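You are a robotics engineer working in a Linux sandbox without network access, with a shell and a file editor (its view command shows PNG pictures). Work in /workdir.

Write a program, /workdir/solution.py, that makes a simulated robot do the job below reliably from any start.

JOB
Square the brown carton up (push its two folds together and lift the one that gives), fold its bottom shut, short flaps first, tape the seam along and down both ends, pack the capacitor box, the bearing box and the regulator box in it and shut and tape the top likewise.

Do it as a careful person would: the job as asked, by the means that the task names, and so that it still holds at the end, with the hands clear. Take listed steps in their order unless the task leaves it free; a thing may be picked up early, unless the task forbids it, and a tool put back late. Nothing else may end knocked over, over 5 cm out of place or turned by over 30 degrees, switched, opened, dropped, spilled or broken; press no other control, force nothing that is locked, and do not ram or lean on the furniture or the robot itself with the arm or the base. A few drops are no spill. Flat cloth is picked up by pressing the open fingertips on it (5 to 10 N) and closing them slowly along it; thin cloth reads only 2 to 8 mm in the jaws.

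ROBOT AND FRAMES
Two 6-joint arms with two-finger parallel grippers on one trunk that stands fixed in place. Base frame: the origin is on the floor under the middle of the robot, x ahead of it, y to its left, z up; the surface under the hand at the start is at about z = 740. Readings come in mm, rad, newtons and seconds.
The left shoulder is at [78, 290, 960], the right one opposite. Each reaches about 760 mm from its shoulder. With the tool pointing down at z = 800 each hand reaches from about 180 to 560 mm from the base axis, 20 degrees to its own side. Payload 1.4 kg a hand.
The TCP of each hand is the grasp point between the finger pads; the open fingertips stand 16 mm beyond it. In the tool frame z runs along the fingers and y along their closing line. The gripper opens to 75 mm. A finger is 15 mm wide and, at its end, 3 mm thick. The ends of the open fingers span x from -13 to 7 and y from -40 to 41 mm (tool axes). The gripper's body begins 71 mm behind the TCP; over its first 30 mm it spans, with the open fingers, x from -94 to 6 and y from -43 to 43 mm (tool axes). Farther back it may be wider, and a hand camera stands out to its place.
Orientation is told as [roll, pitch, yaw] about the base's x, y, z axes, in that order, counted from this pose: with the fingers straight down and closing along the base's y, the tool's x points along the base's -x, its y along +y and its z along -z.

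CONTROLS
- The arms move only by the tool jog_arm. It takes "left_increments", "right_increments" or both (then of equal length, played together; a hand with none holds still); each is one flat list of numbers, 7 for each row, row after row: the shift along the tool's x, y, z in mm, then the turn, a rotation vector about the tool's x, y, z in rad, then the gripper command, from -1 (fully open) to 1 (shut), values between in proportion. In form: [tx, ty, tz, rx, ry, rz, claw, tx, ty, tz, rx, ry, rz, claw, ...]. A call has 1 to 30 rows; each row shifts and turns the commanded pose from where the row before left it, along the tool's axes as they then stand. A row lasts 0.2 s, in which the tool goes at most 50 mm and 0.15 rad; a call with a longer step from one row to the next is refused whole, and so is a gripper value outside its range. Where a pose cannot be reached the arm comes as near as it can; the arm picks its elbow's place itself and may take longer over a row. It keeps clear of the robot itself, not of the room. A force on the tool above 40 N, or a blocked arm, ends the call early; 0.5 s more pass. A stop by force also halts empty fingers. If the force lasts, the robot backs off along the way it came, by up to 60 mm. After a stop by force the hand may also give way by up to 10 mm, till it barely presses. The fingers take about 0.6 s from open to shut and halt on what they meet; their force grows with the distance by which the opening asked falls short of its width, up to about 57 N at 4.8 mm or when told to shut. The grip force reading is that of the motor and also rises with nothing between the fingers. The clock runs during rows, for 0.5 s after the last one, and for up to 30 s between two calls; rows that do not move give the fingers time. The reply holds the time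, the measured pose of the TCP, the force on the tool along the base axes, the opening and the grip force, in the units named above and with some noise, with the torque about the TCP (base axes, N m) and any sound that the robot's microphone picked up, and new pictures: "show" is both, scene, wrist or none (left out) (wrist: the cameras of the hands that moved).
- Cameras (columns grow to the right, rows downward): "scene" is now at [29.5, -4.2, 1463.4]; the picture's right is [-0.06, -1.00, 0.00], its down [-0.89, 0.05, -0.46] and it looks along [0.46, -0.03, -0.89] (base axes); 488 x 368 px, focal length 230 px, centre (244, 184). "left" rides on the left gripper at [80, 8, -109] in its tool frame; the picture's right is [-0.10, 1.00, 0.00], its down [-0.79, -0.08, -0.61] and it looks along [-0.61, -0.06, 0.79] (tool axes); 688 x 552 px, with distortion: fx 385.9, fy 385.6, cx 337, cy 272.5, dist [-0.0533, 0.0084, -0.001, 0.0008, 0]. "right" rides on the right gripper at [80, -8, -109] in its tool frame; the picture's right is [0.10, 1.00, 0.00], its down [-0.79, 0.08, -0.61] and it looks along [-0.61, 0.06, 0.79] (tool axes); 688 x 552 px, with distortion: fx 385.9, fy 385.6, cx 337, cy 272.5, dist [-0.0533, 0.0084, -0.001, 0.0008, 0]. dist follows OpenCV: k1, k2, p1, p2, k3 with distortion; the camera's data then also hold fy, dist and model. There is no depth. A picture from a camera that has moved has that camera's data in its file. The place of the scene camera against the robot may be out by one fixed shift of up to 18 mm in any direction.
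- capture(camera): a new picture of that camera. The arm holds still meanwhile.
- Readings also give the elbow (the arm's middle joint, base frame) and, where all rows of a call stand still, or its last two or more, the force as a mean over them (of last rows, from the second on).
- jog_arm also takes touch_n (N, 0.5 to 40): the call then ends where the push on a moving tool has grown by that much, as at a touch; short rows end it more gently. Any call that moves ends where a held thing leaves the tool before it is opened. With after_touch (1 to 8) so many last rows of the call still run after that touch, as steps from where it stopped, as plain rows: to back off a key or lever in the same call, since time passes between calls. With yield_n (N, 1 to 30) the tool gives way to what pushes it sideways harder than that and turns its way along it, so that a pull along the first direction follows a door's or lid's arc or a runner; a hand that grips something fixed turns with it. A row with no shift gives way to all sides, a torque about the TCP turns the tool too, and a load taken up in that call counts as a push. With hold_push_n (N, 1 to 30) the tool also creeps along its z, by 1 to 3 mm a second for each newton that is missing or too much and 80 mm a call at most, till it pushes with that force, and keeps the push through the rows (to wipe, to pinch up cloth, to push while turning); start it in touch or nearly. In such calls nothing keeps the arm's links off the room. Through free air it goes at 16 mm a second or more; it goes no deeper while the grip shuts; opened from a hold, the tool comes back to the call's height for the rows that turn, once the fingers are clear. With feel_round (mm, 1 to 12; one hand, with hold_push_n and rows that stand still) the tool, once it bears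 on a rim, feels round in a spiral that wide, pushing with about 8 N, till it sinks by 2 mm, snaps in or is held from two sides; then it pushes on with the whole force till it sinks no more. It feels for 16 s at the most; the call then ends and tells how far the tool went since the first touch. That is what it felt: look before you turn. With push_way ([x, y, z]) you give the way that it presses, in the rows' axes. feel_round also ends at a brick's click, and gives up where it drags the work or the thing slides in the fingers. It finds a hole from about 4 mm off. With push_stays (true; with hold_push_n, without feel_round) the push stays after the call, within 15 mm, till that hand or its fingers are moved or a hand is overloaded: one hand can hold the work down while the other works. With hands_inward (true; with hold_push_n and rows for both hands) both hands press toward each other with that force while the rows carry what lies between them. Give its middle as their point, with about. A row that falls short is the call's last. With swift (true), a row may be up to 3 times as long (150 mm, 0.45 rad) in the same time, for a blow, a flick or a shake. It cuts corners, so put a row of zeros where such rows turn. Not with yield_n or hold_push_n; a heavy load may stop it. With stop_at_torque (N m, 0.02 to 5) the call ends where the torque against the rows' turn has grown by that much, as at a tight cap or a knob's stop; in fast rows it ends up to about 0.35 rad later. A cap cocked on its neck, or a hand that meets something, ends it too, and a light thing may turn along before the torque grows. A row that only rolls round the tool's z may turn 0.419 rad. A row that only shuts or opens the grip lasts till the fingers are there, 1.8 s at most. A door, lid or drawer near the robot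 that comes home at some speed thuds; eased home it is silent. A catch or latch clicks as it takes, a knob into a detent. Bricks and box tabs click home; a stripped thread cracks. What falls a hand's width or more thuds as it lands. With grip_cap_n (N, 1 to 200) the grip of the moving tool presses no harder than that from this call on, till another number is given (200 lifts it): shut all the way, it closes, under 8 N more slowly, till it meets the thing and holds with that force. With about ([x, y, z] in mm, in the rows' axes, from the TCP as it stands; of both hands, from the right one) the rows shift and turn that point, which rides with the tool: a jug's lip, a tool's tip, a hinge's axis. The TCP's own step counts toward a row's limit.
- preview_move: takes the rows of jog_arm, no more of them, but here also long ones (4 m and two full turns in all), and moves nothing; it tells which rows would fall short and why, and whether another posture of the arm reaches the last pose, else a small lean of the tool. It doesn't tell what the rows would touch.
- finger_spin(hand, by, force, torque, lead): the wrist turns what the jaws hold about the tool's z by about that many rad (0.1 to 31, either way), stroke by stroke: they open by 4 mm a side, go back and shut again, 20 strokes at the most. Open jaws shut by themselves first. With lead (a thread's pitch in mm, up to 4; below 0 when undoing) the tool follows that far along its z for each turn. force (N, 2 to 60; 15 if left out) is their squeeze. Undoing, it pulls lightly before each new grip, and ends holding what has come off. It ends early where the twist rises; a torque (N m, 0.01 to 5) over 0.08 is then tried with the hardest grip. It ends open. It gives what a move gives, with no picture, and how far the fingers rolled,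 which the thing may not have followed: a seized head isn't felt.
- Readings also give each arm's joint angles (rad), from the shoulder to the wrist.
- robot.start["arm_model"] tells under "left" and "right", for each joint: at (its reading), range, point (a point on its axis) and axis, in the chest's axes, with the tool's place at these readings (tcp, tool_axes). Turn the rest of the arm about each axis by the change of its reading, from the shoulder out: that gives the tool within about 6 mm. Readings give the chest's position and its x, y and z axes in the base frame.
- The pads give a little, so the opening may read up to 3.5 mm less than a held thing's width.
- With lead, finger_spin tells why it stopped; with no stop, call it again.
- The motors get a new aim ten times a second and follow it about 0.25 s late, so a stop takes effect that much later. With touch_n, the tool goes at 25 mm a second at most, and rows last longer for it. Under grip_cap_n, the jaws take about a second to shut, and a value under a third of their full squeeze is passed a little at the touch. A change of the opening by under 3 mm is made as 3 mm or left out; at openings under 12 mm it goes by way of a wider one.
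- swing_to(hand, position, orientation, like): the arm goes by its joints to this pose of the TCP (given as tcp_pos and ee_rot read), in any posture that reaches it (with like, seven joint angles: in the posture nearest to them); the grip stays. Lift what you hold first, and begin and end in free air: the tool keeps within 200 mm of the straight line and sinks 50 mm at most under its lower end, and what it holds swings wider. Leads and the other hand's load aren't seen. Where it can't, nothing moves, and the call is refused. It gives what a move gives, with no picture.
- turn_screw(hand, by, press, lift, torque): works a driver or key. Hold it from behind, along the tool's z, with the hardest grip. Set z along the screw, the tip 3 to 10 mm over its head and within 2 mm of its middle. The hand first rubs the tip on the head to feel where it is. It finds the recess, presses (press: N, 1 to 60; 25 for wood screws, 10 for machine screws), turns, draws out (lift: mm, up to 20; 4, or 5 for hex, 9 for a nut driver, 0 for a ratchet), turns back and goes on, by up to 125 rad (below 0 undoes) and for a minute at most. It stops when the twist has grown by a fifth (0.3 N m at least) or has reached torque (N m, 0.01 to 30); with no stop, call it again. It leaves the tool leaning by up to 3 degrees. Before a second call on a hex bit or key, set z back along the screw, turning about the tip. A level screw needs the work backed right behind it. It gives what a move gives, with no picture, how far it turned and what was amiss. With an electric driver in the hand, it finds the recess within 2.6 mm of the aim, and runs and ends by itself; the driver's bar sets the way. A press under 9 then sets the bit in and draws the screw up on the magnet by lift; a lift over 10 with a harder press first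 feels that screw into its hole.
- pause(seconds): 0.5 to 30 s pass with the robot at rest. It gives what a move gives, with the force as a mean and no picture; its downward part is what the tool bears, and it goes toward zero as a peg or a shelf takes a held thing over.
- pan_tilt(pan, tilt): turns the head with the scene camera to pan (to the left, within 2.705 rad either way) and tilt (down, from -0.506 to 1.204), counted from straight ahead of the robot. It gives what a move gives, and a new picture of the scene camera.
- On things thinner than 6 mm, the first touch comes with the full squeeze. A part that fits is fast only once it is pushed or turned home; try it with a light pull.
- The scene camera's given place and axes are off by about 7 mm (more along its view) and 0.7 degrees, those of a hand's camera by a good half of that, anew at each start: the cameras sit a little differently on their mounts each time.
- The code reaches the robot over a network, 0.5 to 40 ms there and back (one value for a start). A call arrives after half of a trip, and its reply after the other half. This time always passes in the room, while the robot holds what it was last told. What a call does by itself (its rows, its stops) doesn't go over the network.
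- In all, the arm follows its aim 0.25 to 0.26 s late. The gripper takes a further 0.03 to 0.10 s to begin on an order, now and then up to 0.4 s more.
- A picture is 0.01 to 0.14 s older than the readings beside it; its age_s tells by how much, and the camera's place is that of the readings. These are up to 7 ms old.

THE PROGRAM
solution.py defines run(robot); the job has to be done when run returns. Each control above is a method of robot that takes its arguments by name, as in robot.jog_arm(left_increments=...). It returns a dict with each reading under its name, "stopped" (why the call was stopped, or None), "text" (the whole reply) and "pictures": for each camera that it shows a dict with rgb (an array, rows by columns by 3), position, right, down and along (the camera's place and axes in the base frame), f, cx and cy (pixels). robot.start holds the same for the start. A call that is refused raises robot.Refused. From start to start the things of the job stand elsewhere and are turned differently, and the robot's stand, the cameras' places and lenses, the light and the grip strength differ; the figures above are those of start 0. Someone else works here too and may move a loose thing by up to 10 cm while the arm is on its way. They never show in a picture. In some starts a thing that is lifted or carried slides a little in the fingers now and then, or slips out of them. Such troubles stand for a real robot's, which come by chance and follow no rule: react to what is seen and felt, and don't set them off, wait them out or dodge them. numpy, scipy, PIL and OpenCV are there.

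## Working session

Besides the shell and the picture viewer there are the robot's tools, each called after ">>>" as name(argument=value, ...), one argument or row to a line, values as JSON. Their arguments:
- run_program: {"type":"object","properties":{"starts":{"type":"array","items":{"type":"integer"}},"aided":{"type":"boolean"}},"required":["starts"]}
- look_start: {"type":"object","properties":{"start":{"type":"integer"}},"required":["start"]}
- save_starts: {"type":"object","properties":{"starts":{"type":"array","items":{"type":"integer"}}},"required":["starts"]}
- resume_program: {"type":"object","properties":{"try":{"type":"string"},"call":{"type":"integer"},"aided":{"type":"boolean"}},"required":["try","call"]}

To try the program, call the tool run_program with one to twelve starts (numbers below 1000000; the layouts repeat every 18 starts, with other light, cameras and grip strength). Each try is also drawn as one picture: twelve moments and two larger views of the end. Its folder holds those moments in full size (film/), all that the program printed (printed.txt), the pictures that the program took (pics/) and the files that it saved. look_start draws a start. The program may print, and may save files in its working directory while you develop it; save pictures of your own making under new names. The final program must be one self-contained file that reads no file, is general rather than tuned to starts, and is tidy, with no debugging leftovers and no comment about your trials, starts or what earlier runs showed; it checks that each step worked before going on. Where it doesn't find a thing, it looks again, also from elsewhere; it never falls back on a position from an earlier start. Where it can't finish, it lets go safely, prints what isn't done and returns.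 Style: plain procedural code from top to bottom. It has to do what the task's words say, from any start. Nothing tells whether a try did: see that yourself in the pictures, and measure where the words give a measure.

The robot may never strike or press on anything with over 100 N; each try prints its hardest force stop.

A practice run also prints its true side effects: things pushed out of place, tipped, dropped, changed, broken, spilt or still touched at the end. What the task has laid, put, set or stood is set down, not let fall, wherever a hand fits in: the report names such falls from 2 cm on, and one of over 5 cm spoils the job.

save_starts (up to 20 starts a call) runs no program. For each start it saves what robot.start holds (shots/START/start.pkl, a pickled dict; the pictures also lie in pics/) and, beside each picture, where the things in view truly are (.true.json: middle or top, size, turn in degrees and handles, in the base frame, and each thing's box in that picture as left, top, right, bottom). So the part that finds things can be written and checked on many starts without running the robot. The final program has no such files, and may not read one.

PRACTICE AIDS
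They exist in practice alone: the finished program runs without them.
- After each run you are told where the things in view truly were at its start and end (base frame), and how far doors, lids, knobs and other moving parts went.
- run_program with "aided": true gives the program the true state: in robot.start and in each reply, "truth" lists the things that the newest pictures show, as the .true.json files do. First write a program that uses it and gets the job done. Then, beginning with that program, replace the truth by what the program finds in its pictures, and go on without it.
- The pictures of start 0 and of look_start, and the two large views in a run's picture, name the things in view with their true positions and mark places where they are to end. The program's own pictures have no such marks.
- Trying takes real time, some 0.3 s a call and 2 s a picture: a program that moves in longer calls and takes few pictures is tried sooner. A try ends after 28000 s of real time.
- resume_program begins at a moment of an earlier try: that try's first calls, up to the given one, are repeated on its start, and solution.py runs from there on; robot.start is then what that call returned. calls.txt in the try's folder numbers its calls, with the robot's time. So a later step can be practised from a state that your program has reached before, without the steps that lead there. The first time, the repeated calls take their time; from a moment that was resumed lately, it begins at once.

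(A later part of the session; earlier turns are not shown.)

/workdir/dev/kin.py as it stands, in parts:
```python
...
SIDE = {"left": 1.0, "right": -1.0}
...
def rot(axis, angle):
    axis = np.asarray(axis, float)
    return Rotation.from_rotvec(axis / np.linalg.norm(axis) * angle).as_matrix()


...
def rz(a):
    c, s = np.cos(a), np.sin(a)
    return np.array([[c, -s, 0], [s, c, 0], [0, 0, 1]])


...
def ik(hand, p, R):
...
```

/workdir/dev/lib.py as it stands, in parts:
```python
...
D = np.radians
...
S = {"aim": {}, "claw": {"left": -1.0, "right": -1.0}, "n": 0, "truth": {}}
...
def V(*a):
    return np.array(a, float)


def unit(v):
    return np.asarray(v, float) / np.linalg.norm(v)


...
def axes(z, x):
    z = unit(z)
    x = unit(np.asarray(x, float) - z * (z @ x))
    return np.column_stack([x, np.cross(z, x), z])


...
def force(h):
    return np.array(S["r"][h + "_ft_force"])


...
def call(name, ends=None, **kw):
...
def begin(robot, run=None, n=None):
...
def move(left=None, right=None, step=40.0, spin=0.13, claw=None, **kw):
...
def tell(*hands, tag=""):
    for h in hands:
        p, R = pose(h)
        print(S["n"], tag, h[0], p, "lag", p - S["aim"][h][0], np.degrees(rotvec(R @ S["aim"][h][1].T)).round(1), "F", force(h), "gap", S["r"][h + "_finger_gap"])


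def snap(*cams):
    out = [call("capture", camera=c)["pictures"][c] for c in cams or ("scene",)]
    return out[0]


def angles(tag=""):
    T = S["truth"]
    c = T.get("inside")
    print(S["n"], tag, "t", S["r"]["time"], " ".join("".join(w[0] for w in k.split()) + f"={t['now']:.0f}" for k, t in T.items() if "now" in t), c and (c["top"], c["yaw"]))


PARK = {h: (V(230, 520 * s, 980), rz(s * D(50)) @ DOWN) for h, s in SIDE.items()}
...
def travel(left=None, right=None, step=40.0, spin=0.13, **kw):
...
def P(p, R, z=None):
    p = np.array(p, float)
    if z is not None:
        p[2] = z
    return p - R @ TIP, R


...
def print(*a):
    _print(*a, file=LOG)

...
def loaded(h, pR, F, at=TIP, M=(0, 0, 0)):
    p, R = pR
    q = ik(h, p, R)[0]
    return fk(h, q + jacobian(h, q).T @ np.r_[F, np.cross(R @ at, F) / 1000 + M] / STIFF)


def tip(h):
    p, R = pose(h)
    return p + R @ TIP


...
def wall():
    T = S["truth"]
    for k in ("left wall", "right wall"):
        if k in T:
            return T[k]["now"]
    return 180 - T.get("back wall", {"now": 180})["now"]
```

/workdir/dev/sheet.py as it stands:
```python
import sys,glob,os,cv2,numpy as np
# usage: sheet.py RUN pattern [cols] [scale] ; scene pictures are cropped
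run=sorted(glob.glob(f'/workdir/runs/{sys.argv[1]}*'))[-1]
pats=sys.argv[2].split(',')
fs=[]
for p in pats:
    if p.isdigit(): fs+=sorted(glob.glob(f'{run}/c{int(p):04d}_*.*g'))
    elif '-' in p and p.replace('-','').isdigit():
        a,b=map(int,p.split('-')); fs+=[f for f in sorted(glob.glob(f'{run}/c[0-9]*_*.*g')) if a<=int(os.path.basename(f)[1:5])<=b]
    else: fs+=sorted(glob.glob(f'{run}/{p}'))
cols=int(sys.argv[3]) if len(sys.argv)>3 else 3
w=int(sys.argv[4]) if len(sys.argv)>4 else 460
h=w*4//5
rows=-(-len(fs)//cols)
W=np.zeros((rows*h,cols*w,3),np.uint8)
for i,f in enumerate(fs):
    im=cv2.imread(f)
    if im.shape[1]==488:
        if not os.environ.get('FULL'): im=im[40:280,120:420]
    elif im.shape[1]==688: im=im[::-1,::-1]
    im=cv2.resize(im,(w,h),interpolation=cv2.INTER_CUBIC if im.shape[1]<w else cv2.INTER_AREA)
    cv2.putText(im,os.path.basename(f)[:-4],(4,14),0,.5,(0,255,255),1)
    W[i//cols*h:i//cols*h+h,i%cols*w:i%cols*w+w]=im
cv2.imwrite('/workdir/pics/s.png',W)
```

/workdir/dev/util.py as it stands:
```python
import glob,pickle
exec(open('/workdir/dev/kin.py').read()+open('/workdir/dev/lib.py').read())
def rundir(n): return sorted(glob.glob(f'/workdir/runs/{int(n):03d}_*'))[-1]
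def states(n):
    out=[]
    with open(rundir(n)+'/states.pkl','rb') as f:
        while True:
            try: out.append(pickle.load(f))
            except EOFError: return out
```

```bash
cd /workdir/dev; cat ../runs/008*/log.txt
```

```text
--- 25 30 746 [293.29  95.25 739.21] [ 289.46 -278.42  741.58]
20 0 [299.47  87.21 740.96] [ 285.19 -267.42  746.96] [-2.1 16.4  1.6] [ -0.3 -16.   -0.7] 2.1 [247.0, -11.0, 819.0]
30 0 [301.53  84.88 741.93] [ 283.14 -265.09  748.05] [-1.4 25.4  1.3] [ -0.8 -25.5   0. ] 2.2 [247.0, -10.0, 819.0]
30 8 [301.63  84.98 741.83] [ 282.39 -265.09  753.55] [-1.7 25.7  1. ] [  0.1 -25.   -0.7] 4.2 [246.0, -10.0, 819.0]
--- 25 30 743 [295.37 101.09 739.04] [ 287.85 -274.15  738.96]
20 0 [299.78  90.8  742.46] [ 285.78 -264.05  743.34] [-0.3 16.6  3.9] [  0.2 -17.2  -0.5] 2.0 [247.0, -7.0, 819.0]
30 0 [301.79  88.17 743.13] [ 285.06 -261.72  744.23] [-1.6 25.5  1. ] [  0.3 -26.    0.1] 2.0 [247.0, -7.0, 819.0]
30 8 [301.79  88.27 743.13] [ 284.89 -261.53  750.02] [-0.9 25.4  1.3] [  1.3 -25.3  -1.5] 2.0 [247.0, -6.0, 821.0]
--- 25 10 740 [295.47 106.39 739.14] [ 287.52 -263.1   739.16]
20 0 [298.43 101.98 740.48] [ 289.09 -254.49  740.77] [-0.7 16.8  1.7] [ -1.8 -18.2  -1.1] 2.0 [250.0, 4.0, 819.0]
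30 0 [300.46  99.65 740.84] [ 288.91 -252.13  740.6 ] [-2.4 26.   2.3] [ -0.4 -27.1  -0.6] 2.0 [250.0, 4.0, 819.0]
30 8 [300.66  99.65 740.84] [ 288.31 -252.43  746.  ] [-1.9 25.2  2.7] [  0.6 -25.9  -1.3] 2.0 [250.0, 5.0, 820.0]
--- 25 0 740 [301.44 116.75 738.56] [ 285.36 -257.21  739.1 ]
20 0 [304.84 113.33 739.85] [ 287.71 -244.77  739.62] [-1.6 18.1  3.9] [ -1.4 -18.2   0.2] 2.0 [256.0, 16.0, 819.0]
30 0 [307.66 110.44 740.34] [ 287.88 -242.95  740.03] [-0.7 26.9  0.8] [ -2.5 -27.3   0.1] 2.1 [257.0, 16.0, 819.0]
30 8 [308.09 110.35 740.44] [ 287.87 -242.96  745.23] [ 0.7 25.8  4.9] [ -1.5 -25.5  -0.4] 4.1 [257.0, 16.0, 818.0]
--- 25 30 748 [311.64 129.09 738.24] [ 288.87 -244.3   742.79]
20 0 [315.51 120.16 739.38] [ 287.41 -235.6   747.11] [ 0.1 16.2  1.8] [ -0.8 -15.5  -0.2] 2.2 [259.0, 23.0, 818.0]
30 0 [317.63 117.59 739.97] [ 286.25 -233.26  748.4 ] [ 0.  25.3  1.6] [ -1.1 -24.8   0.4] 2.4 [259.0, 24.0, 818.0]
30 8 [317.73 117.72 739.95] [ 285.4  -232.96  754.  ] [-0.7 23.9  2.7] [ -0.3 -25.1   0.1] 4.6 [259.0, 24.0, 818.0]
```

```bash
cd /workdir/dev; cat > e4.py <<'E'
def run(robot):
    begin(robot)
    travel(PARK['left'], PARK['right'])
    tl,tr,zr=25,0,740
    snap(); T=S['truth']
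    u=rz(D(T['inside']['yaw']))@X; v=np.cross(Z,u); c=V(*T['inside']['top'])+45*v
    L=c-110*u; H=c+110*u; Rf=c+260*u
    RL=axes(-Z*np.cos(D(tl))+u*np.sin(D(tl)),-v)
    RR=axes(-Z*np.cos(D(tr))-u*np.sin(D(tr)),-v)
    travel(P(L-12*u,RL,800),P(Rf+22*u,RR,800),claw=1)
    move(P(L-12*u,RL,734),P(Rf+22*u,RR,zr-2),step=20)
    move(P(L+3*u,RL,734),P(Rf-10*u,RR,zr-2),step=10)
    a,b=tip('left'),tip('right')
    for F,th in ((5,2),(12,2),(20,2),(30,2),(30,5),(25,10),(15,15),(10,25),(6,35),(4,45),(3,60),(2,75),(2,90),(2,100),(0,90),(0,80),(0,70),(0,60),(0,50),(0,40)):
        q=b+150*u*(np.cos(D(th))-1)+150*Z*(np.sin(D(th))-np.sin(D(2)))
        d=unit(a-q); tr=-th*.25
        RR=axes(-Z*np.cos(D(tr))-u*np.sin(D(tr)),-v)
        st=move(loaded('left',P(a,RL),F*u-4*Z),loaded('right',P(q,RR),F*d),step=8,spin=.04)
        if th>2: snap(); print(S['n'],F,th,tip('left'),tip('right'),force('left'),force('right'),wall(),S['truth']['inside']['top'])
        if st: break
E
./mk e4.py
```

```text
(no output)
```

>>> run_program(
  starts=[17],
  aided=true,
)

```text
start 17: the program ran to its end; ended at 37 s after 41 calls; force stops 0; side effects: spares back bottom is still touched; spares left is still touched; picture: runs/009_start17/film.png
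truly, at the start (base frame, mm): brown carton middle [290.0, -25.0, 742.0], turned -90.0 degrees; capacitor box middle [392.0, 158.0, 758.0], turned -68.0 degrees; brown carton inside top [245.0, -25.0, 818.0], turned -90.0 degrees; bearing box middle [414.0, 297.0, 754.0], turned 44.0 degrees; regulator box middle [501.0, 176.0, 762.0], turned 169.0 degrees; brown carton left wall middle [290.0, 10.0, 748.0], turned to 2.0 degrees (shut 90.0, open 0.0); brown carton front bottom flap middle [201.0, -25.0, 742.0], turned to 0.0 degrees (shut 90.0, open 0.0); brown carton left bottom flap middle [205.0, 10.0, 748.0], turned to 0.0 degrees (shut 90.0, open 0.0); brown carton back wall middle [290.0, -175.0, 751.0], turned to 178.0 degrees (shut 90.0, open 0.0); brown carton back bottom flap middle [201.0, -175.0, 751.0], turned to 0.0 degrees (shut 90.0, open 0.0); brown carton left top flap middle [375.0, 10.0, 748.0], turned to 0.0 degrees (shut 90.0, open 0.0); brown carton front top flap middle [379.0, -25.0, 742.0], turned to 0.0 degrees (shut 90.0, open 0.0); brown carton back top flap middle [379.0, -175.0, 751.0], turned to 0.0 degrees (shut 90.0, open 0.0); carton leaflet middle [669.0, -100.0, 873.0], turned -90.0 degrees; red tape gun middle [304.0, -466.0, 769.0], turned 10.0 degrees
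truly, at the end (base frame, mm): brown carton middle [290.0, -10.0, 742.0], turned -92.0 degrees; capacitor box middle [392.0, 158.0, 758.0], turned -68.0 degrees; brown carton inside top [246.0, -9.0, 819.0], turned -92.0 degrees; bearing box middle [414.0, 297.0, 754.0], turned 44.0 degrees; regulator box middle [501.0, 176.0, 762.0], turned 169.0 degrees; brown carton left wall middle [292.0, 51.0, 800.0], turned to 47.5 degrees (shut 90.0, open 0.0); brown carton right wall middle [286.0, -172.0, 798.0], turned to 47.5 degrees (shut 90.0, open 0.0); brown carton left top flap middle [377.0, 48.0, 800.0], turned to 0.0 degrees (shut 90.0, open 0.0); brown carton left bottom flap middle [207.0, 53.0, 801.0], turned to 0.0 degrees (shut 90.0, open 0.0); brown carton right bottom flap middle [201.0, -169.0, 798.0], turned to 0.1 degrees (shut 90.0, open 0.0); brown carton back wall middle [288.0, -111.0, 856.0], turned to 132.5 degrees (shut 90.0, open 0.0); brown carton front top flap middle [379.0, -12.0, 742.0], turned to 0.2 degrees (shut 90.0, open 0.0); brown carton back top flap middle [377.0, -114.0, 856.0], turned to 0.0 degrees (shut 90.0, open 0.0); brown carton front bottom flap middle [202.0, -7.0, 742.0], turned to 0.2 degrees (shut 90.0, open 0.0); brown carton back bottom flap middle [199.0, -108.0, 857.0], turned to -0.8 degrees (shut 90.0, open 0.0); red tape gun middle [304.0, -466.0, 769.0], turned 10.0 degrees
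truly, parts that move: brown carton left wall turns from 90 (shut) to 0 (open) degrees: 2 at the start, 2 to 96.2 on the way, 47.5 at the end; brown carton front bottom flap turns from 90 (shut) to 0 (open) degrees: 0 at the start, 0 to 0.2 on the way, 0.2 at the end; brown carton left bottom flap turns from 90 (shut) to 0 (open) degrees: 0 at the start, 0 to 0 on the way, 0 at the end; brown carton back wall turns from 90 (shut) to 0 (open) degrees: 178 at the start, 83.8 to 178 on the way, 132.5 at the end; brown carton back bottom flap turns from 90 (shut) to 0 (open) degrees: 0 at the start, -0.8 to 0.3 on the way, -0.8 at the end; brown carton left top flap turns from 90 (shut) to 0 (open) degrees: 0 at the start, 0 to 0 on the way, 0 at the end; brown carton front top flap turns from 90 (shut) to 0 (open) degrees: 0 at the start, 0 to 0.2 on the way, 0.2 at the end; brown carton back top flap turns from 90 (shut) to 0 (open) degrees: 0 at the start, 0 to 0 on the way, 0 at the end
```

```bash
cd /workdir/dev; cat ../runs/009*/log.txt; python3 sheet.py 009 16-40 4 300
```

```text
11 30 5 [301.03  87.97 741.34] [ 292.03 -264.83  745.41] [-0.4 27.3  2.3] [  0.6 -29.1  -1.3] 3.9 [248.0, -8.0, 819.0]
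13 25 10 [299.94  89.31 741.02] [ 292.3  -264.83  758.3 ] [-2.1 22.8  2.2] [  2.1 -25.5   0. ] 9.0 [248.0, -8.0, 819.0]
15 15 15 [298.54  91.54 740.55] [ 291.31 -265.4   769.8 ] [ 0.1 13.5  3. ] [ -0.5 -14.4   0.2] 13.3 [247.0, -8.0, 819.0]
17 10 25 [297.58  92.48 740.03] [ 289.78 -259.42  794.56] [-1.1  7.8  2.3] [-1.5 -9.2  0. ] 22.9 [247.0, -8.0, 819.0]
19 6 35 [297.01  93.11 739.81] [ 289.34 -249.51  817.17] [-1.   5.1  2.4] [-0.5 -6.3  1. ] 32.5 [247.0, -8.0, 819.0]
21 4 45 [296.81  93.54 739.6 ] [ 289.54 -236.47  837.44] [-0.2  2.7  2.8] [ 0.8 -5.9  0.6] 41.7 [247.0, -8.0, 819.0]
23 3 60 [296.26  93.94 739.6 ] [ 289.56 -206.    866.19] [0.1 1.9 3.1] [-3.  -6.1  0.8] 58.2 [247.0, -9.0, 819.0]
25 2 75 [295.96  94.04 739.6 ] [ 289.72 -173.57  883.86] [-0.4  2.1  4.2] [-1.7 -5.8  1.4] 72.8 [246.0, -10.0, 819.0]
27 2 90 [295.97  94.04 739.6 ] [ 290.58 -133.98  892.73] [-0.5  0.8  3.9] [-2.7 -4.3  3.1] 88.7 [246.0, -10.0, 820.0]
29 2 100 [295.97  94.04 739.6 ] [ 287.71 -120.26  893.65] [-0.4  2.5  2.4] [-2.3 -8.5  3.8] 96.2 [244.0, -16.0, 820.0]
31 0 90 [296.69  95.66 739.29] [ 287.28 -135.42  891.23] [-0.4 -0.2  4.1] [1.8 2.2 3. ] 89.9 [244.0, -11.0, 818.0]
33 0 80 [296.59  95.56 739.29] [ 286.08 -160.98  887.24] [-0.6  1.6  4. ] [-0.7  0.1  2. ] 79.8 [244.0, -11.0, 818.0]
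35 0 70 [296.59  95.56 739.29] [ 286.12 -184.3   878.64] [-1.1  1.6  4.4] [1.1 0.7 1.7] 69.3 [244.0, -9.0, 818.0]
37 0 60 [296.59  95.56 739.29] [ 286.46 -207.15  866.19] [0.2 0.3 4.4] [ 2.2  1.4 -0.1] 59.1 [245.0, -9.0, 818.0]
39 0 50 [296.59  95.56 739.29] [ 288.15 -227.2   850.38] [-0.2  0.9  3.9] [2.  1.  0.2] 48.9 [246.0, -9.0, 818.0]
41 0 40 [296.59  95.56 739.29] [ 291.81 -240.5   831.66] [ 0.8 -0.5  4.8] [ 2.1  1.7 -0.1] 47.5 [246.0, -9.0, 819.0]
```

View /workdir/pics/s.png

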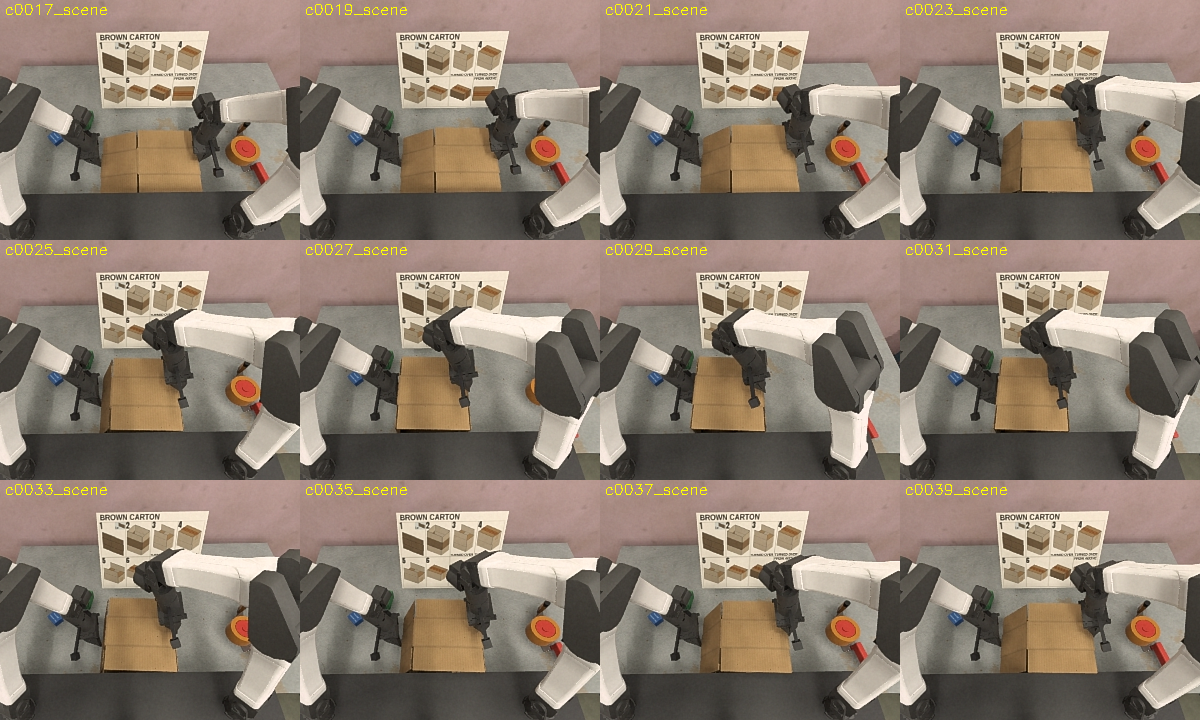

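```bash
cd /workdir/dev; cat > e5.py <<'E'
def run(robot):
    begin(robot,'009_start17',23)
    u=-Y; v=X
    a=V(295,94,739.5); b=V(290,-283,741)
    RL=axes(-Z*np.cos(D(68))+u*np.sin(D(68)),-v)
    for t in (35,45,55,68):
        RL=axes(-Z*np.cos(D(t))+u*np.sin(D(t)),-v)
        move(loaded('left',P(a,RL),2*u-4*Z))
    for F,th in ((2,75),(3,90),(3,105),(3,120),(3,135),(0,120),(0,105),(0,90),(0,75),(0,60)):
        q=b+150*u*(np.cos(D(th))-1)+150*Z*(np.sin(D(th))-np.sin(D(2)))
        d=unit(a-q); tr=-th*.25
        RR=axes(-Z*np.cos(D(tr))-u*np.sin(D(tr)),-v)
        st=move(loaded('left',P(a,RL),F*u-4*Z),loaded('right',P(q,RR),F*d),step=8,spin=.04)
        if th>2: snap(); print(S['n'],F,th,tip('left'),tip('right'),force('left'),force('right'),wall(),S['truth']['inside']['top'])
        if st: break
    move(right=P(q+60*u+60*Z,RR)); snap(); angles()
    call('pause',seconds=20); snap(); angles()
E
./mk e5.py
```

```text
(no output)
```

>>> resume_program(
  try="009_start17",
  call=23,
  aided=true,
)

```text
start 17: the program crashed; ended at 35 s after 12 calls; force stops 0; side effects: spares is still touched; spares right is still touched; spares left is still touched; pk capacitor is still touched; picture: runs/010_start17/film.png
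truly, at the start (base frame, mm): brown carton middle [290.0, -25.0, 742.0], turned -90.0 degrees; capacitor box middle [392.0, 158.0, 758.0], turned -68.0 degrees; brown carton inside top [245.0, -25.0, 818.0], turned -90.0 degrees; bearing box middle [414.0, 297.0, 754.0], turned 44.0 degrees; regulator box middle [501.0, 176.0, 762.0], turned 169.0 degrees; brown carton left wall middle [290.0, 10.0, 748.0], turned to 2.0 degrees (shut 90.0, open 0.0); brown carton front bottom flap middle [201.0, -25.0, 742.0], turned to 0.0 degrees (shut 90.0, open 0.0); brown carton left bottom flap middle [205.0, 10.0, 748.0], turned to 0.0 degrees (shut 90.0, open 0.0); brown carton back wall middle [290.0, -175.0, 751.0], turned to 178.0 degrees (shut 90.0, open 0.0); brown carton back bottom flap middle [201.0, -175.0, 751.0], turned to 0.0 degrees (shut 90.0, open 0.0); brown carton left top flap middle [375.0, 10.0, 748.0], turned to 0.0 degrees (shut 90.0, open 0.0); brown carton front top flap middle [379.0, -25.0, 742.0], turned to 0.0 degrees (shut 90.0, open 0.0); brown carton back top flap middle [379.0, -175.0, 751.0], turned to 0.0 degrees (shut 90.0, open 0.0); carton leaflet middle [669.0, -100.0, 873.0], turned -90.0 degrees; red tape gun middle [304.0, -466.0, 769.0], turned 10.0 degrees
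truly, at the end (base frame, mm): brown carton middle [295.0, -12.0, 766.0], turned -94.0 degrees; capacitor box middle [411.0, 154.0, 758.0], turned -68.0 degrees; brown carton inside top [248.0, -25.0, 841.0], turned -94.0 degrees; bearing box middle [414.0, 297.0, 754.0], turned 44.0 degrees; regulator box middle [501.0, 176.0, 762.0], turned 169.0 degrees; brown carton left wall middle [304.0, 137.0, 854.0], turned to 135.0 degrees (shut 90.0, open 0.0); brown carton right wall middle [290.0, -80.0, 808.0], turned to 135.0 degrees (shut 90.0, open 0.0); brown carton left top flap middle [389.0, 131.0, 855.0], turned to 0.0 degrees (shut 90.0, open 0.0); brown carton right top flap middle [375.0, -86.0, 809.0], turned to -0.0 degrees (shut 90.0, open 0.0); brown carton right bottom flap middle [205.0, -75.0, 807.0], turned to -0.0 degrees (shut 90.0, open 0.0); brown carton back wall middle [299.0, 68.0, 896.0], turned to 45.0 degrees (shut 90.0, open 0.0); brown carton left bottom flap middle [219.0, 142.0, 853.0], turned to 0.0 degrees (shut 90.0, open 0.0); brown carton back top flap middle [387.0, 62.0, 897.0], turned to 0.0 degrees (shut 90.0, open 0.0); brown carton front top flap middle [384.0, -18.0, 767.0], turned to 0.2 degrees (shut 90.0, open 0.0); brown carton front bottom flap middle [206.0, -6.0, 765.0], turned to 0.3 degrees (shut 90.0, open 0.0); brown carton back bottom flap middle [210.0, 74.0, 895.0], turned to 0.3 degrees (shut 90.0, open 0.0)
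truly, parts that move: brown carton left wall turns from 90 (shut) to 0 (open) degrees: 2 at the start, 2 to 135 on the way, 135 at the end; brown carton front bottom flap turns from 90 (shut) to 0 (open) degrees: 0 at the start, 0 to 0.3 on the way, 0.3 at the end; brown carton left bottom flap turns from 90 (shut) to 0 (open) degrees: 0 at the start, 0 to 0 on the way, 0 at the end; brown carton back wall turns from 90 (shut) to 0 (open) degrees: 178 at the start, 45 to 178 on the way, 45 at the end; brown carton back bottom flap turns from 90 (shut) to 0 (open) degrees: 0 at the start, 0 to 0.3 on the way, 0.3 at the end; brown carton left top flap turns from 90 (shut) to 0 (open) degrees: 0 at the start, 0 to 0 on the way, 0 at the end; brown carton front top flap turns from 90 (shut) to 0 (open) degrees: 0 at the start, 0 to 0.2 on the way, 0.2 at the end; brown carton back top flap turns from 90 (shut) to 0 (open) degrees: 0 at the start, 0 to 0 on the way, 0 at the end
Traceback (most recent call last):
  File "solution.py", line 283, in run
    st=move(loaded('left',P(a,RL),F*u-4*Z),loaded('right',P(q,RR),F*d),step=8,spin=.04)
  File "solution.py", line 179, in move
    raise RuntimeError(f"reach {h} {m[0]} {ik(h, *m)}")
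RuntimeError: reach right [293.15  -1.94 844.12] (array([0.95, 1.05, 0.89, 1.63, 1.88, 1.04]), np.float64(-0.09036864564797975))
```

```bash
cd /workdir/dev; ls ../runs; cat ../runs/010*/log.txt; head -3 ../runs/010*/calls.txt; tail -1 ../runs/010*/calls.txt
```

```text
002_start1
003_start0
004_start17
005_start17
006_start17
007_start17
008_start17
009_start17
010_start17
29 2 75 [302.28  87.98 778.44] [ 289.79 -176.06  881.49] [-7.9  3.9 24.4] [-2.8 -4.9  0.7] 83.0 [250.0, -25.0, 840.0]
31 3 90 [303.17  87.66 778.12] [ 292.8  -134.79  891.27] [-6.5  4.8 23.4] [-0.8 -4.3  3.3] 99.5 [250.0, -25.0, 840.0]
33 3 105 [304.    87.16 777.72] [293.82 -86.95 879.71] [-5.6  3.2 22.3] [-1.5 -2.8  1.1] 120.9 [251.0, -26.0, 841.0]
35 3 120 [304.72  87.26 777.59] [292.4  -54.16 865.8 ] [-6.3  4.  22.3] [-2.1 -5.5  0.3] 135.0 [248.0, -25.0, 841.0]
1 3.6 s jog_arm
2 3.6 s capture
3 7.0 s jog_arm
35 34.7 s capture
```

```bash
cd /workdir/dev; cat > e5.py <<'E'
def run(robot):
    begin(robot,'010_start17',35)
    u=-Y; v=X
    a=V(295,94,739.5); b=V(290,-283,741)
    snap('left')
    for F,th in ((0,105),(0,90),(0,75),(0,60)):
        q=b+150*u*(np.cos(D(th))-1)+150*Z*(np.sin(D(th))-np.sin(D(2)))
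        d=unit(a-q); tr=-th*.25
        RR=axes(-Z*np.cos(D(tr))-u*np.sin(D(tr)),-v)
        st=move(right=loaded('right',P(q,RR),F*d),step=8,spin=.04)
        if th>2: snap(); print(S['n'],F,th,tip('right'),force('right'),wall(),S['truth']['inside']['top'])
    move(right=P(q+60*u+60*Z,RR)); snap(); angles()
    t=30; RL=axes(-Z*np.cos(D(t))+u*np.sin(D(t)),-v)
    move(P(a-60*u+20*Z,RL),step=10,spin=.05); snap(); angles()
    call('pause',seconds=30); snap(); angles()
    travel(PARK['left'],PARK['right']); snap(); angles()
    for k,t in S['truth'].items(): print(k,{a:b for a,b in t.items() if a not in('name','moves','shut_open')})
E
./mk e5.py
```

```text
(no output)
```

>>> resume_program(
  try="010_start17",
  call=35,
  aided=true,
)

```text
start 17: the program crashed; ended at 37 s after 3 calls; force stops 0; side effects: spares right is still touched; spares left is still touched; pk capacitor is still touched; picture: runs/011_start17/film.png
truly, at the start (base frame, mm): brown carton middle [290.0, -25.0, 742.0], turned -90.0 degrees; capacitor box middle [392.0, 158.0, 758.0], turned -68.0 degrees; brown carton inside top [245.0, -25.0, 818.0], turned -90.0 degrees; bearing box middle [414.0, 297.0, 754.0], turned 44.0 degrees; regulator box middle [501.0, 176.0, 762.0], turned 169.0 degrees; brown carton left wall middle [290.0, 10.0, 748.0], turned to 2.0 degrees (shut 90.0, open 0.0); brown carton front bottom flap middle [201.0, -25.0, 742.0], turned to 0.0 degrees (shut 90.0, open 0.0); brown carton left bottom flap middle [205.0, 10.0, 748.0], turned to 0.0 degrees (shut 90.0, open 0.0); brown carton back wall middle [290.0, -175.0, 751.0], turned to 178.0 degrees (shut 90.0, open 0.0); brown carton back bottom flap middle [201.0, -175.0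, 751.0], turned to 0.0 degrees (shut 90.0, open 0.0); brown carton left top flap middle [375.0, 10.0, 748.0], turned to 0.0 degrees (shut 90.0, open 0.0); brown carton front top flap middle [379.0, -25.0, 742.0], turned to 0.0 degrees (shut 90.0, open 0.0); brown carton back top flap middle [379.0, -175.0, 751.0], turned to 0.0 degrees (shut 90.0, open 0.0); carton leaflet middle [669.0, -100.0, 873.0], turned -90.0 degrees; red tape gun middle [304.0, -466.0, 769.0], turned 10.0 degrees
truly, at the end (base frame, mm): brown carton middle [294.0, -12.0, 766.0], turned -93.0 degrees; capacitor box middle [412.0, 154.0, 758.0], turned -68.0 degrees; regulator box middle [501.0, 176.0, 762.0], turned 169.0 degrees; brown carton right wall middle [288.0, -100.0, 817.0], turned to 119.3 degrees (shut 90.0, open 0.0); brown carton left wall middle [300.0, 119.0, 862.0], turned to 119.3 degrees (shut 90.0, open 0.0); brown carton left top flap middle [385.0, 114.0, 863.0], turned to 0.0 degrees (shut 90.0, open 0.0); brown carton right bottom flap middle [203.0, -94.0, 815.0], turned to -0.0 degrees (shut 90.0, open 0.0); brown carton back wall middle [294.0, 32.0, 913.0], turned to 60.7 degrees (shut 90.0, open 0.0); brown carton left bottom flap middle [215.0, 124.0, 860.0], turned to 0.0 degrees (shut 90.0, open 0.0); brown carton front top flap middle [383.0, -18.0, 768.0], turned to 0.2 degrees (shut 90.0, open 0.0); brown carton back bottom flap middle [205.0, 37.0, 911.0], turned to 0.3 degrees (shut 90.0, open 0.0); brown carton back top flap middle [382.0, 26.0, 914.0], turned to 0.0 degrees (shut 90.0, open 0.0); brown carton front bottom flap middle [205.0, -7.0, 764.0], turned to 0.3 degrees (shut 90.0, open 0.0); carton leaflet middle [669.0, -100.0, 873.0], turned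 -90.0 degrees; red tape gun middle [304.0, -466.0, 769.0], turned 10.0 degrees
truly, parts that move: brown carton left wall turns from 90 (shut) to 0 (open) degrees: 2 at the start, 2 to 135 on the way, 119.3 at the end; brown carton front bottom flap turns from 90 (shut) to 0 (open) degrees: 0 at the start, 0 to 0.3 on the way, 0.3 at the end; brown carton left bottom flap turns from 90 (shut) to 0 (open) degrees: 0 at the start, 0 to 0 on the way, 0 at the end; brown carton back wall turns from 90 (shut) to 0 (open) degrees: 178 at the start, 45 to 178 on the way, 60.7 at the end; brown carton back bottom flap turns from 90 (shut) to 0 (open) degrees: 0 at the start, 0 to 0.3 on the way, 0.3 at the end; brown carton left top flap turns from 90 (shut) to 0 (open) degrees: 0 at the start, 0 to 0 on the way, 0 at the end; brown carton front top flap turns from 90 (shut) to 0 (open) degrees: 0 at the start, 0 to 0.2 on the way, 0.2 at the end; brown carton back top flap turns from 90 (shut) to 0 (open) degrees: 0 at the start, 0 to 0 on the way, 0 at the end
Traceback (most recent call last):
  File "solution.py", line 281, in run
    if th>2: snap(); print(S['n'],F,th,tip('right'),force('right'),wall(),S['truth']['inside']['top'])
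                                                                          ~~~~~~~~~~^^^^^^^^^^
KeyError: 'inside'
```

```bash
cd /workdir/dev; cat ../runs/011*/log.txt; python3 sheet.py 011 36,38,47,51 4 360
```

```text
(no output)
```

View /workdir/pics/s.png

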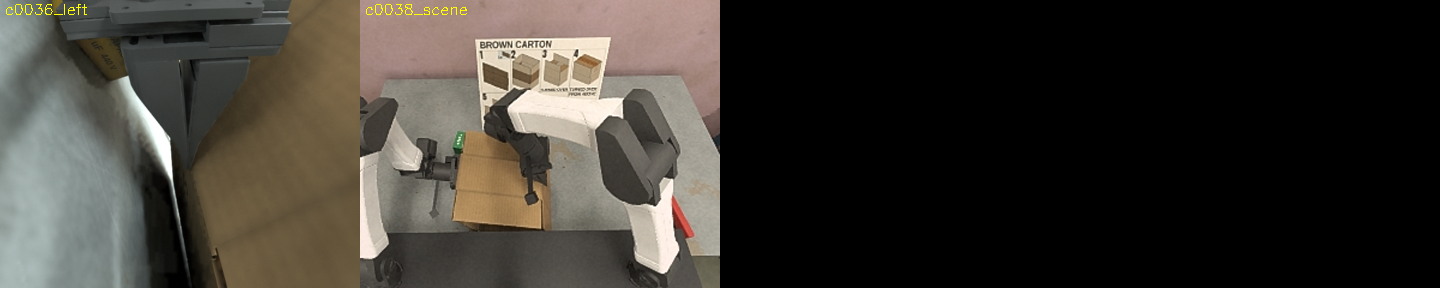

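```bash
cd /workdir/dev; sed -i "s/,S\['truth'\]\['inside'\]\['top'\])/)/" e5.py; cat >> lib.py <<'E'


def guarded(f):
    def run(robot):
        try:
            f(robot)
        except Exception:
            import traceback
            print(traceback.format_exc()[-900:])
    return run
E
cat > mk <<'E'
#!/bin/bash
cd /workdir/dev; (cat kin.py lib.py "$@"; echo "run=guarded(run)") > ../solution.py; python3 -m py_compile ../solution.py
E
./mk e5.py
```

```text
(no output)
```

>>> resume_program(
  try="010_start17",
  call=35,
  aided=true,
)

```text
start 17: the program ran to its end; ended at 80 s after 17 calls; force stops 0; side effects: none; picture: runs/012_start17/film.png
truly, at the start (base frame, mm): brown carton middle [290.0, -25.0, 742.0], turned -90.0 degrees; capacitor box middle [392.0, 158.0, 758.0], turned -68.0 degrees; brown carton inside top [245.0, -25.0, 818.0], turned -90.0 degrees; bearing box middle [414.0, 297.0, 754.0], turned 44.0 degrees; regulator box middle [501.0, 176.0, 762.0], turned 169.0 degrees; brown carton left wall middle [290.0, 10.0, 748.0], turned to 2.0 degrees (shut 90.0, open 0.0); brown carton front bottom flap middle [201.0, -25.0, 742.0], turned to 0.0 degrees (shut 90.0, open 0.0); brown carton left bottom flap middle [205.0, 10.0, 748.0], turned to 0.0 degrees (shut 90.0, open 0.0); brown carton back wall middle [290.0, -175.0, 751.0], turned to 178.0 degrees (shut 90.0, open 0.0); brown carton back bottom flap middle [201.0, -175.0, 751.0], turned to 0.0 degrees (shut 90.0, open 0.0); brown carton left top flap middle [375.0, 10.0, 748.0], turned to 0.0 degrees (shut 90.0, open 0.0); brown carton front top flap middle [379.0, -25.0, 742.0], turned to 0.0 degrees (shut 90.0, open 0.0); brown carton back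 top flap middle [379.0, -175.0, 751.0], turned to 0.0 degrees (shut 90.0, open 0.0); carton leaflet middle [669.0, -100.0, 873.0], turned -90.0 degrees; red tape gun middle [304.0, -466.0, 769.0], turned 10.0 degrees
truly, at the end (base frame, mm): brown carton middle [297.0, -11.0, 742.0], turned -94.0 degrees; capacitor box middle [411.0, 161.0, 758.0], turned -70.0 degrees; bearing box middle [414.0, 297.0, 754.0], turned 44.0 degrees; regulator box middle [501.0, 176.0, 762.0], turned 169.0 degrees; red tape gun middle [304.0, -466.0, 769.0], turned 10.0 degrees; brown carton right wall middle [287.0, -151.0, 813.0], turned to 68.3 degrees (shut 90.0, open 0.0); brown carton right bottom flap middle [203.0, -145.0, 813.0], turned to 0.0 degrees (shut 90.0, open 0.0)
truly, parts that move: brown carton left wall turns from 90 (shut) to 0 (open) degrees: 2 at the start, 2 to 135 on the way, 68.3 at the end; brown carton front bottom flap turns from 90 (shut) to 0 (open) degrees: 0 at the start, 0 to 0.3 on the way, 0.3 at the end; brown carton left bottom flap turns from 90 (shut) to 0 (open) degrees: 0 at the start, 0 to 0 on the way, 0 at the end; brown carton back wall turns from 90 (shut) to 0 (open) degrees: 178 at the start, 45 to 178 on the way, 111.7 at the end; brown carton back bottom flap turns from 90 (shut) to 0 (open) degrees: 0 at the start, 0 to 0.4 on the way, 0.4 at the end; brown carton left top flap turns from 90 (shut) to 0 (open) degrees: 0 at the start, 0 to 0 on the way, 0 at the end; brown carton front top flap turns from 90 (shut) to 0 (open) degrees: 0 at the start, 0 to 0.2 on the way, 0.1 at the end; brown carton back top flap turns from 90 (shut) to 0 (open) degrees: 0 at the start, 0 to 0 on the way, 0 at the end
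```

```bash
cd /workdir/dev; cat ../runs/012*/log.txt
```

```text
38 0 105 [287.63 -96.19 879.11] [ 0.3  1.4 -0.2] 119.3
40 0 90 [ 289.33 -134.61  885.24] [2.5 2.8 0.6] 103.2
42 0 75 [ 288.93 -172.77  879.86] [-0.2  1.5 -0.1] 87.3
44 0 60 [ 290.28 -208.3   866.29] [-1.5  0.3 -0.1] 70.9
46  t 43.1 lw=69 ltf=0 lbf=0 ftf=0 fbf=0 rw=69 bw=111 rtf=-0 rbf=-0 btf=0 bbf=0 ([250.0, -26.0, 839.0], -93.0)
48  t 46.3 lw=68 lbf=0 ltf=0 rw=68 rtf=0 rbf=0 fbf=0 bw=112 ftf=0 btf=0 bbf=0 None
50  t 76.8 lw=68 lbf=0 ltf=0 rw=68 rtf=0 rbf=0 fbf=0 bw=112 ftf=0 btf=0 bbf=0 None
52  t 80.0 rw=68 rbf=0 rtf=0 None
brown carton {'centre': [297.0, -11.0, 742.0], 'size': [220.0, 101.0, 4.0], 'yaw': -94.0, 'tilt': 0, 'foot_top_z': [740.0, 743.0]}
capacitor box {'centre': [411.0, 161.0, 758.0], 'size': [75.0, 36.0, 36.0], 'yaw': -70.0, 'tilt': 0, 'foot_top_z': [740.0, 776.0]}
bearing box {'centre': [414.0, 297.0, 754.0], 'size': [50.0, 40.0, 28.0], 'yaw': 44.0, 'tilt': 0, 'foot_top_z': [740.0, 768.0]}
regulator box {'centre': [501.0, 176.0, 762.0], 'size': [70.0, 50.0, 45.0], 'yaw': 169.0, 'tilt': 0, 'foot_top_z': [740.0, 785.0]}
red tape gun {'centre': [304.0, -466.0, 769.0], 'size': [307.0, 125.0, 58.0], 'yaw': 10.0, 'tilt': 0, 'foot_top_z': [740.0, 798.0], 'handles': [[215.0, -499.0, 769.0]]}
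right wall {'centre': [287.0, -151.0, 813.0], 'axis': [-1.0, 0.07, 0.0], 'pivot': [289.0, -121.0, 743.0], 'now': 68.3}
right bottom flap {'centre': [203.0, -145.0, 813.0], 'handles': [[173.0, -134.0, 790.0]], 'axis': [0.02, 0.37, -0.93], 'pivot': [241.0, -147.0, 813.0], 'now': 0.0}
right top flap {'centre': [372.0, -156.0, 813.0], 'handles': [[402.0, -158.0, 813.0]], 'axis': [-0.02, -0.37, 0.93], 'pivot': [334.0, -154.0, 813.0], 'now': 0.0}
```

```bash
cd /workdir/dev; cat >> lib.py <<'E'


def project(pic, pts):
    c = (np.asarray(pts, float) - pic["position"]) @ np.column_stack([pic["right"], pic["down"], pic["along"]])
    x, y = c[..., 0] / c[..., 2], c[..., 1] / c[..., 2]
    k1, k2, p1, p2, k3 = pic.get("dist", np.zeros(5))
    r = x * x + y * y
    g = 1 + r * (k1 + r * (k2 + r * k3))
    x, y = x * g + 2 * p1 * x * y + p2 * (r + 2 * x * x), y * g + p1 * (r + 2 * y * y) + 2 * p2 * x * y
    return np.stack([pic["cx"] + pic["f"] * x, pic["cy"] + pic.get("fy", pic["f"]) * y], -1)
E
python3 - <<'E'
from util import *
import json
out=[]
for n in ('039','040','042','043'):
    pic=json.load(open(f'../runs/003_start0/pics/{n}_right.json')); im=cv2.imread(f'../runs/003_start0/pics/{n}_right.png')
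    a,b=np.meshgrid(np.arange(-110,190,.45),np.arange(90,-90,-.45))
    Pw=np.stack([a,b,0*a],-1)@rz(D(14)).T+V(426,-434,794)
    uv=project(pic,Pw).astype('f4'); w=cv2.remap(im,uv[...,0],uv[...,1],cv2.INTER_CUBIC)
    w=(255*(w/255)**.7).astype('u1')
    for g in range(-100,190,50): cv2.line(w,(int((g+110)/.45),0),(int((g+110)/.45),400),(0,255,0),1); cv2.putText(w,str(g),(int((g+110)/.45),12),0,.4,(0,255,255))
    for g in (-50,0,50): cv2.line(w,(0,int((90-g)/.45)),(700,int((90-g)/.45)),(0,255,0),1)
    out.append(w)
cv2.imwrite('../pics/s.png',np.vstack([np.hstack(out[:2]),np.hstack(out[2:])]))
E
```

```text
(no output)
```

View /workdir/pics/s.png

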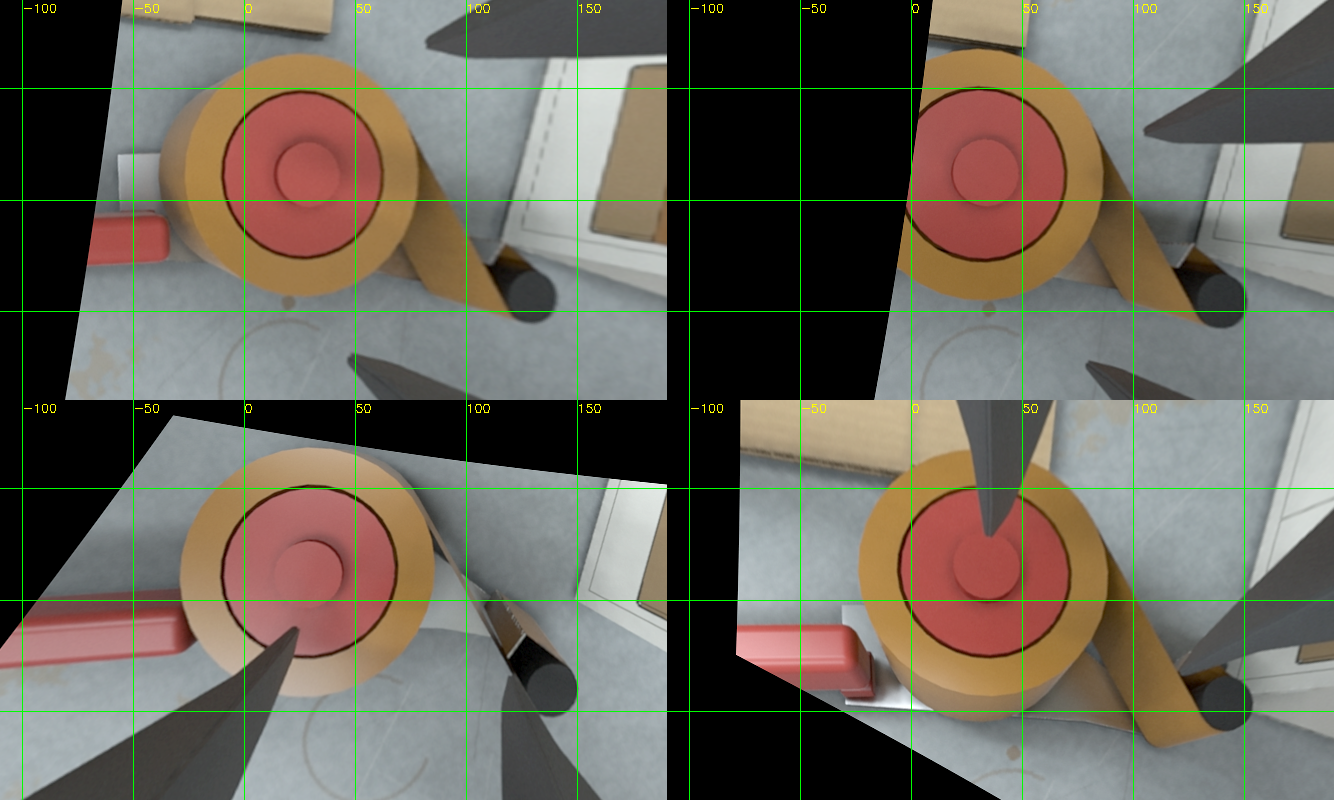

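```bash
cd /workdir/dev; cat >> lib.py <<'E'


def walls(theta):
    """carton frame x: left->right, y: bottom->top, z: front->back. name: middle on the inner face, along, outward, half length, half height"""
    d = V(np.cos(theta), 0, np.sin(theta))
    n = V(np.sin(theta), 0, -np.cos(theta))
    return {"front": (-75 * d, X, -Z, 110, 50.3), "back": (75 * d, X, Z, 110, 50.3), "left": (-110 * X, d, -n, 75, 46.8), "right": (110 * X, d, n, 75, 46.8)}


def true_carton(T=None):
    T = T or S["truth"]
    th = None
    for k in ("left wall", "right wall", "back wall"):
        if k in T:
            th = D(T[k]["now"] if k != "back wall" else 180 - T[k]["now"])
    if th is None:
        th = S.get("theta", np.pi / 2)
    S["theta"] = th
    A, B = [], []
    for k, (m, a, n, hl, hh) in walls(th).items():
        t = T.get("brown carton" if k == "front" else k + " wall")
        if t:
            A.append(m + 1.75 * n); B.append(t["centre"])
            if "axis" in t:
                A.append(m + 1.75 * n - 100 * Y); B.append(V(*t["centre"]) + 100 * V(*t["axis"]))
        for e, s in (("top", 1), ("bottom", -1)):
            t = T.get(f"{k} {e} flap")
            if t:
                p = m + 1.75 * n + s * hh * Y
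                A.append(p); B.append(t["pivot"])
                A.append(p + 100 * np.cross(s * Y, -n)); B.append(V(*t["pivot"]) + 100 * V(*t["axis"]))
                A.append(p + 38.4 * (s * Y * np.cos(D(t["now"])) - n * np.sin(D(t["now"])))); B.append(t["centre"])
    if len(A) < 3:
        return None
    A, B = np.array(A), np.array(B, float)
    R = Rotation.align_vectors(B - B.mean(0), A - A.mean(0))[0].as_matrix()
    return B.mean(0) - R @ A.mean(0), R, th


def angles(tag=""):
    T = S["truth"]
    c = true_carton()
    print(S["n"], tag, f"w={wall():.0f}", " ".join(sorted("".join(w[0] for w in k.split()[1::-1]) + f"={t['now']:.0f}" for k, t in T.items() if "flap" in k and abs(t['now']) > 1.5)), *((c[0].round(), 'u', c[1][:, 0], 'v', c[1][:, 1]) if c else ()))


def see(tag="", *cams):
    snap("scene", *cams)
    angles(tag)
    return true_carton()
E
cat > e6.py <<'E'
def run(robot):
    begin(robot,'012_start17',52)
    call('pan_tilt',pan=-0.15,tilt=1.0); angles()
    c,C,th=true_carton(); u,v,w=C.T
    def hands(c,a,gap,F=0,yaw=0):
        out=[]
        for h,s in (('left',1),('right',-1)):
            Q=rz(yaw)@rot(-u,a)
            z=unit(s*u*np.sin(D(55))+np.cos(D(55))*(v*np.cos(D(15))-Z*np.sin(D(15))))
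            R=Q@axes(z,s*u)
            out.append(loaded(h,P(c-s*rz(yaw)@u*(114+gap),R),F*s*u))
        return out
    for a in (0,45,90): print([ik(h,*g) for h,g in zip(SIDE,hands(c+V(0,0,a),D(a),0))])
    travel(*hands(c+V(0,0,120),0,70),claw=-1)
    move(*hands(c,0,40),step=20); see()
    move(*hands(c,0,-3,3),step=10); see(); tell('left','right')
    c2=V(350,-60,740+165)
    move(*hands(c2,0,-3,3),step=15); see()
    for a in (30,60,90): move(*hands(c2,D(a),-3,3),step=15,spin=.08); see()
    c2[2]=740+126
    move(*hands(c2,D(a),-3,3),step=8); see(); tell('left','right')
    move(*hands(c2,D(a),50),step=8); see()
    move(*hands(c2+V(0,0,100),D(70),80)); travel(PARK['left'],PARK['right']); see()
E
./mk e6.py
```

```text
(no output)
```

>>> resume_program(
  try="012_start17",
  call=52,
  aided=true,
)

```text
start 17: the program ran to its end; ended at 85 s after 2 calls; force stops 0; side effects: none; picture: runs/013_start17/film.png
truly, at the start (base frame, mm): brown carton middle [290.0, -25.0, 742.0], turned -90.0 degrees; capacitor box middle [392.0, 158.0, 758.0], turned -68.0 degrees; brown carton inside top [245.0, -25.0, 818.0], turned -90.0 degrees; bearing box middle [414.0, 297.0, 754.0], turned 44.0 degrees; regulator box middle [501.0, 176.0, 762.0], turned 169.0 degrees; brown carton left wall middle [290.0, 10.0, 748.0], turned to 2.0 degrees (shut 90.0, open 0.0); brown carton front bottom flap middle [201.0, -25.0, 742.0], turned to 0.0 degrees (shut 90.0, open 0.0); brown carton left bottom flap middle [205.0, 10.0, 748.0], turned to 0.0 degrees (shut 90.0, open 0.0); brown carton back wall middle [290.0, -175.0, 751.0], turned to 178.0 degrees (shut 90.0, open 0.0); brown carton back bottom flap middle [201.0, -175.0, 751.0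], turned to 0.0 degrees (shut 90.0, open 0.0); brown carton left top flap middle [375.0, 10.0, 748.0], turned to 0.0 degrees (shut 90.0, open 0.0); brown carton front top flap middle [379.0, -25.0, 742.0], turned to 0.0 degrees (shut 90.0, open 0.0); brown carton back top flap middle [379.0, -175.0, 751.0], turned to 0.0 degrees (shut 90.0, open 0.0); carton leaflet middle [669.0, -100.0, 873.0], turned -90.0 degrees; red tape gun middle [304.0, -466.0, 769.0], turned 10.0 degrees
truly, at the end (base frame, mm): brown carton middle [297.0, -11.0, 742.0], turned -94.0 degrees; capacitor box middle [411.0, 161.0, 758.0], turned -70.0 degrees; bearing box middle [414.0, 297.0, 754.0], turned 44.0 degrees; regulator box middle [501.0, 176.0, 762.0], turned 169.0 degrees; brown carton left wall middle [302.0, 72.0, 814.0], turned to 68.3 degrees (shut 90.0, open 0.0); brown carton right wall middle [287.0, -151.0, 813.0], turned to 68.3 degrees (shut 90.0, open 0.0); brown carton left bottom flap middle [217.0, 78.0, 814.0], turned to 0.0 degrees (shut 90.0, open 0.0); brown carton left top flap middle [387.0, 67.0, 814.0], turned to 0.0 degrees (shut 90.0, open 0.0); brown carton right bottom flap middle [203.0, -145.0, 813.0], turned to 0.0 degrees (shut 90.0, open 0.0); brown carton right top flap middle [372.0, -156.0, 813.0], turned to 0.0 degrees (shut 90.0, open 0.0); brown carton back wall middle [293.0, -67.0, 885.0], turned to 111.7 degrees (shut 90.0, open 0.0); brown carton back bottom flap middle [204.0, -61.0, 885.0], turned to 0.4 degrees (shut 90.0, open 0.0); brown carton back top flap middle [382.0, -73.0, 885.0], turned to 0.0 degrees (shut 90.0, open 0.0); brown carton front bottom flap middle [208.0, -6.0, 742.0], turned to 0.3 degrees (shut 90.0, open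 0.0); brown carton front top flap middle [385.0, -17.0, 742.0], turned to 0.1 degrees (shut 90.0, open 0.0); red tape gun middle [304.0, -466.0, 769.0], turned 10.0 degrees
truly, parts that move: brown carton left wall turns from 90 (shut) to 0 (open) degrees: 2 at the start, 2 to 135 on the way, 68.3 at the end; brown carton front bottom flap turns from 90 (shut) to 0 (open) degrees: 0 at the start, 0 to 0.3 on the way, 0.3 at the end; brown carton left bottom flap turns from 90 (shut) to 0 (open) degrees: 0 at the start, 0 to 0 on the way, 0 at the end; brown carton back wall turns from 90 (shut) to 0 (open) degrees: 178 at the start, 45 to 178 on the way, 111.7 at the end; brown carton back bottom flap turns from 90 (shut) to 0 (open) degrees: 0 at the start, 0 to 0.4 on the way, 0.4 at the end; brown carton left top flap turns from 90 (shut) to 0 (open) degrees: 0 at the start, 0 to 0 on the way, 0 at the end; brown carton front top flap turns from 90 (shut) to 0 (open) degrees: 0 at the start, 0 to 0.2 on the way, 0.1 at the end; brown carton back top flap turns from 90 (shut) to 0 (open) degrees: 0 at the start, 0 to 0 on the way, 0 at the end
```

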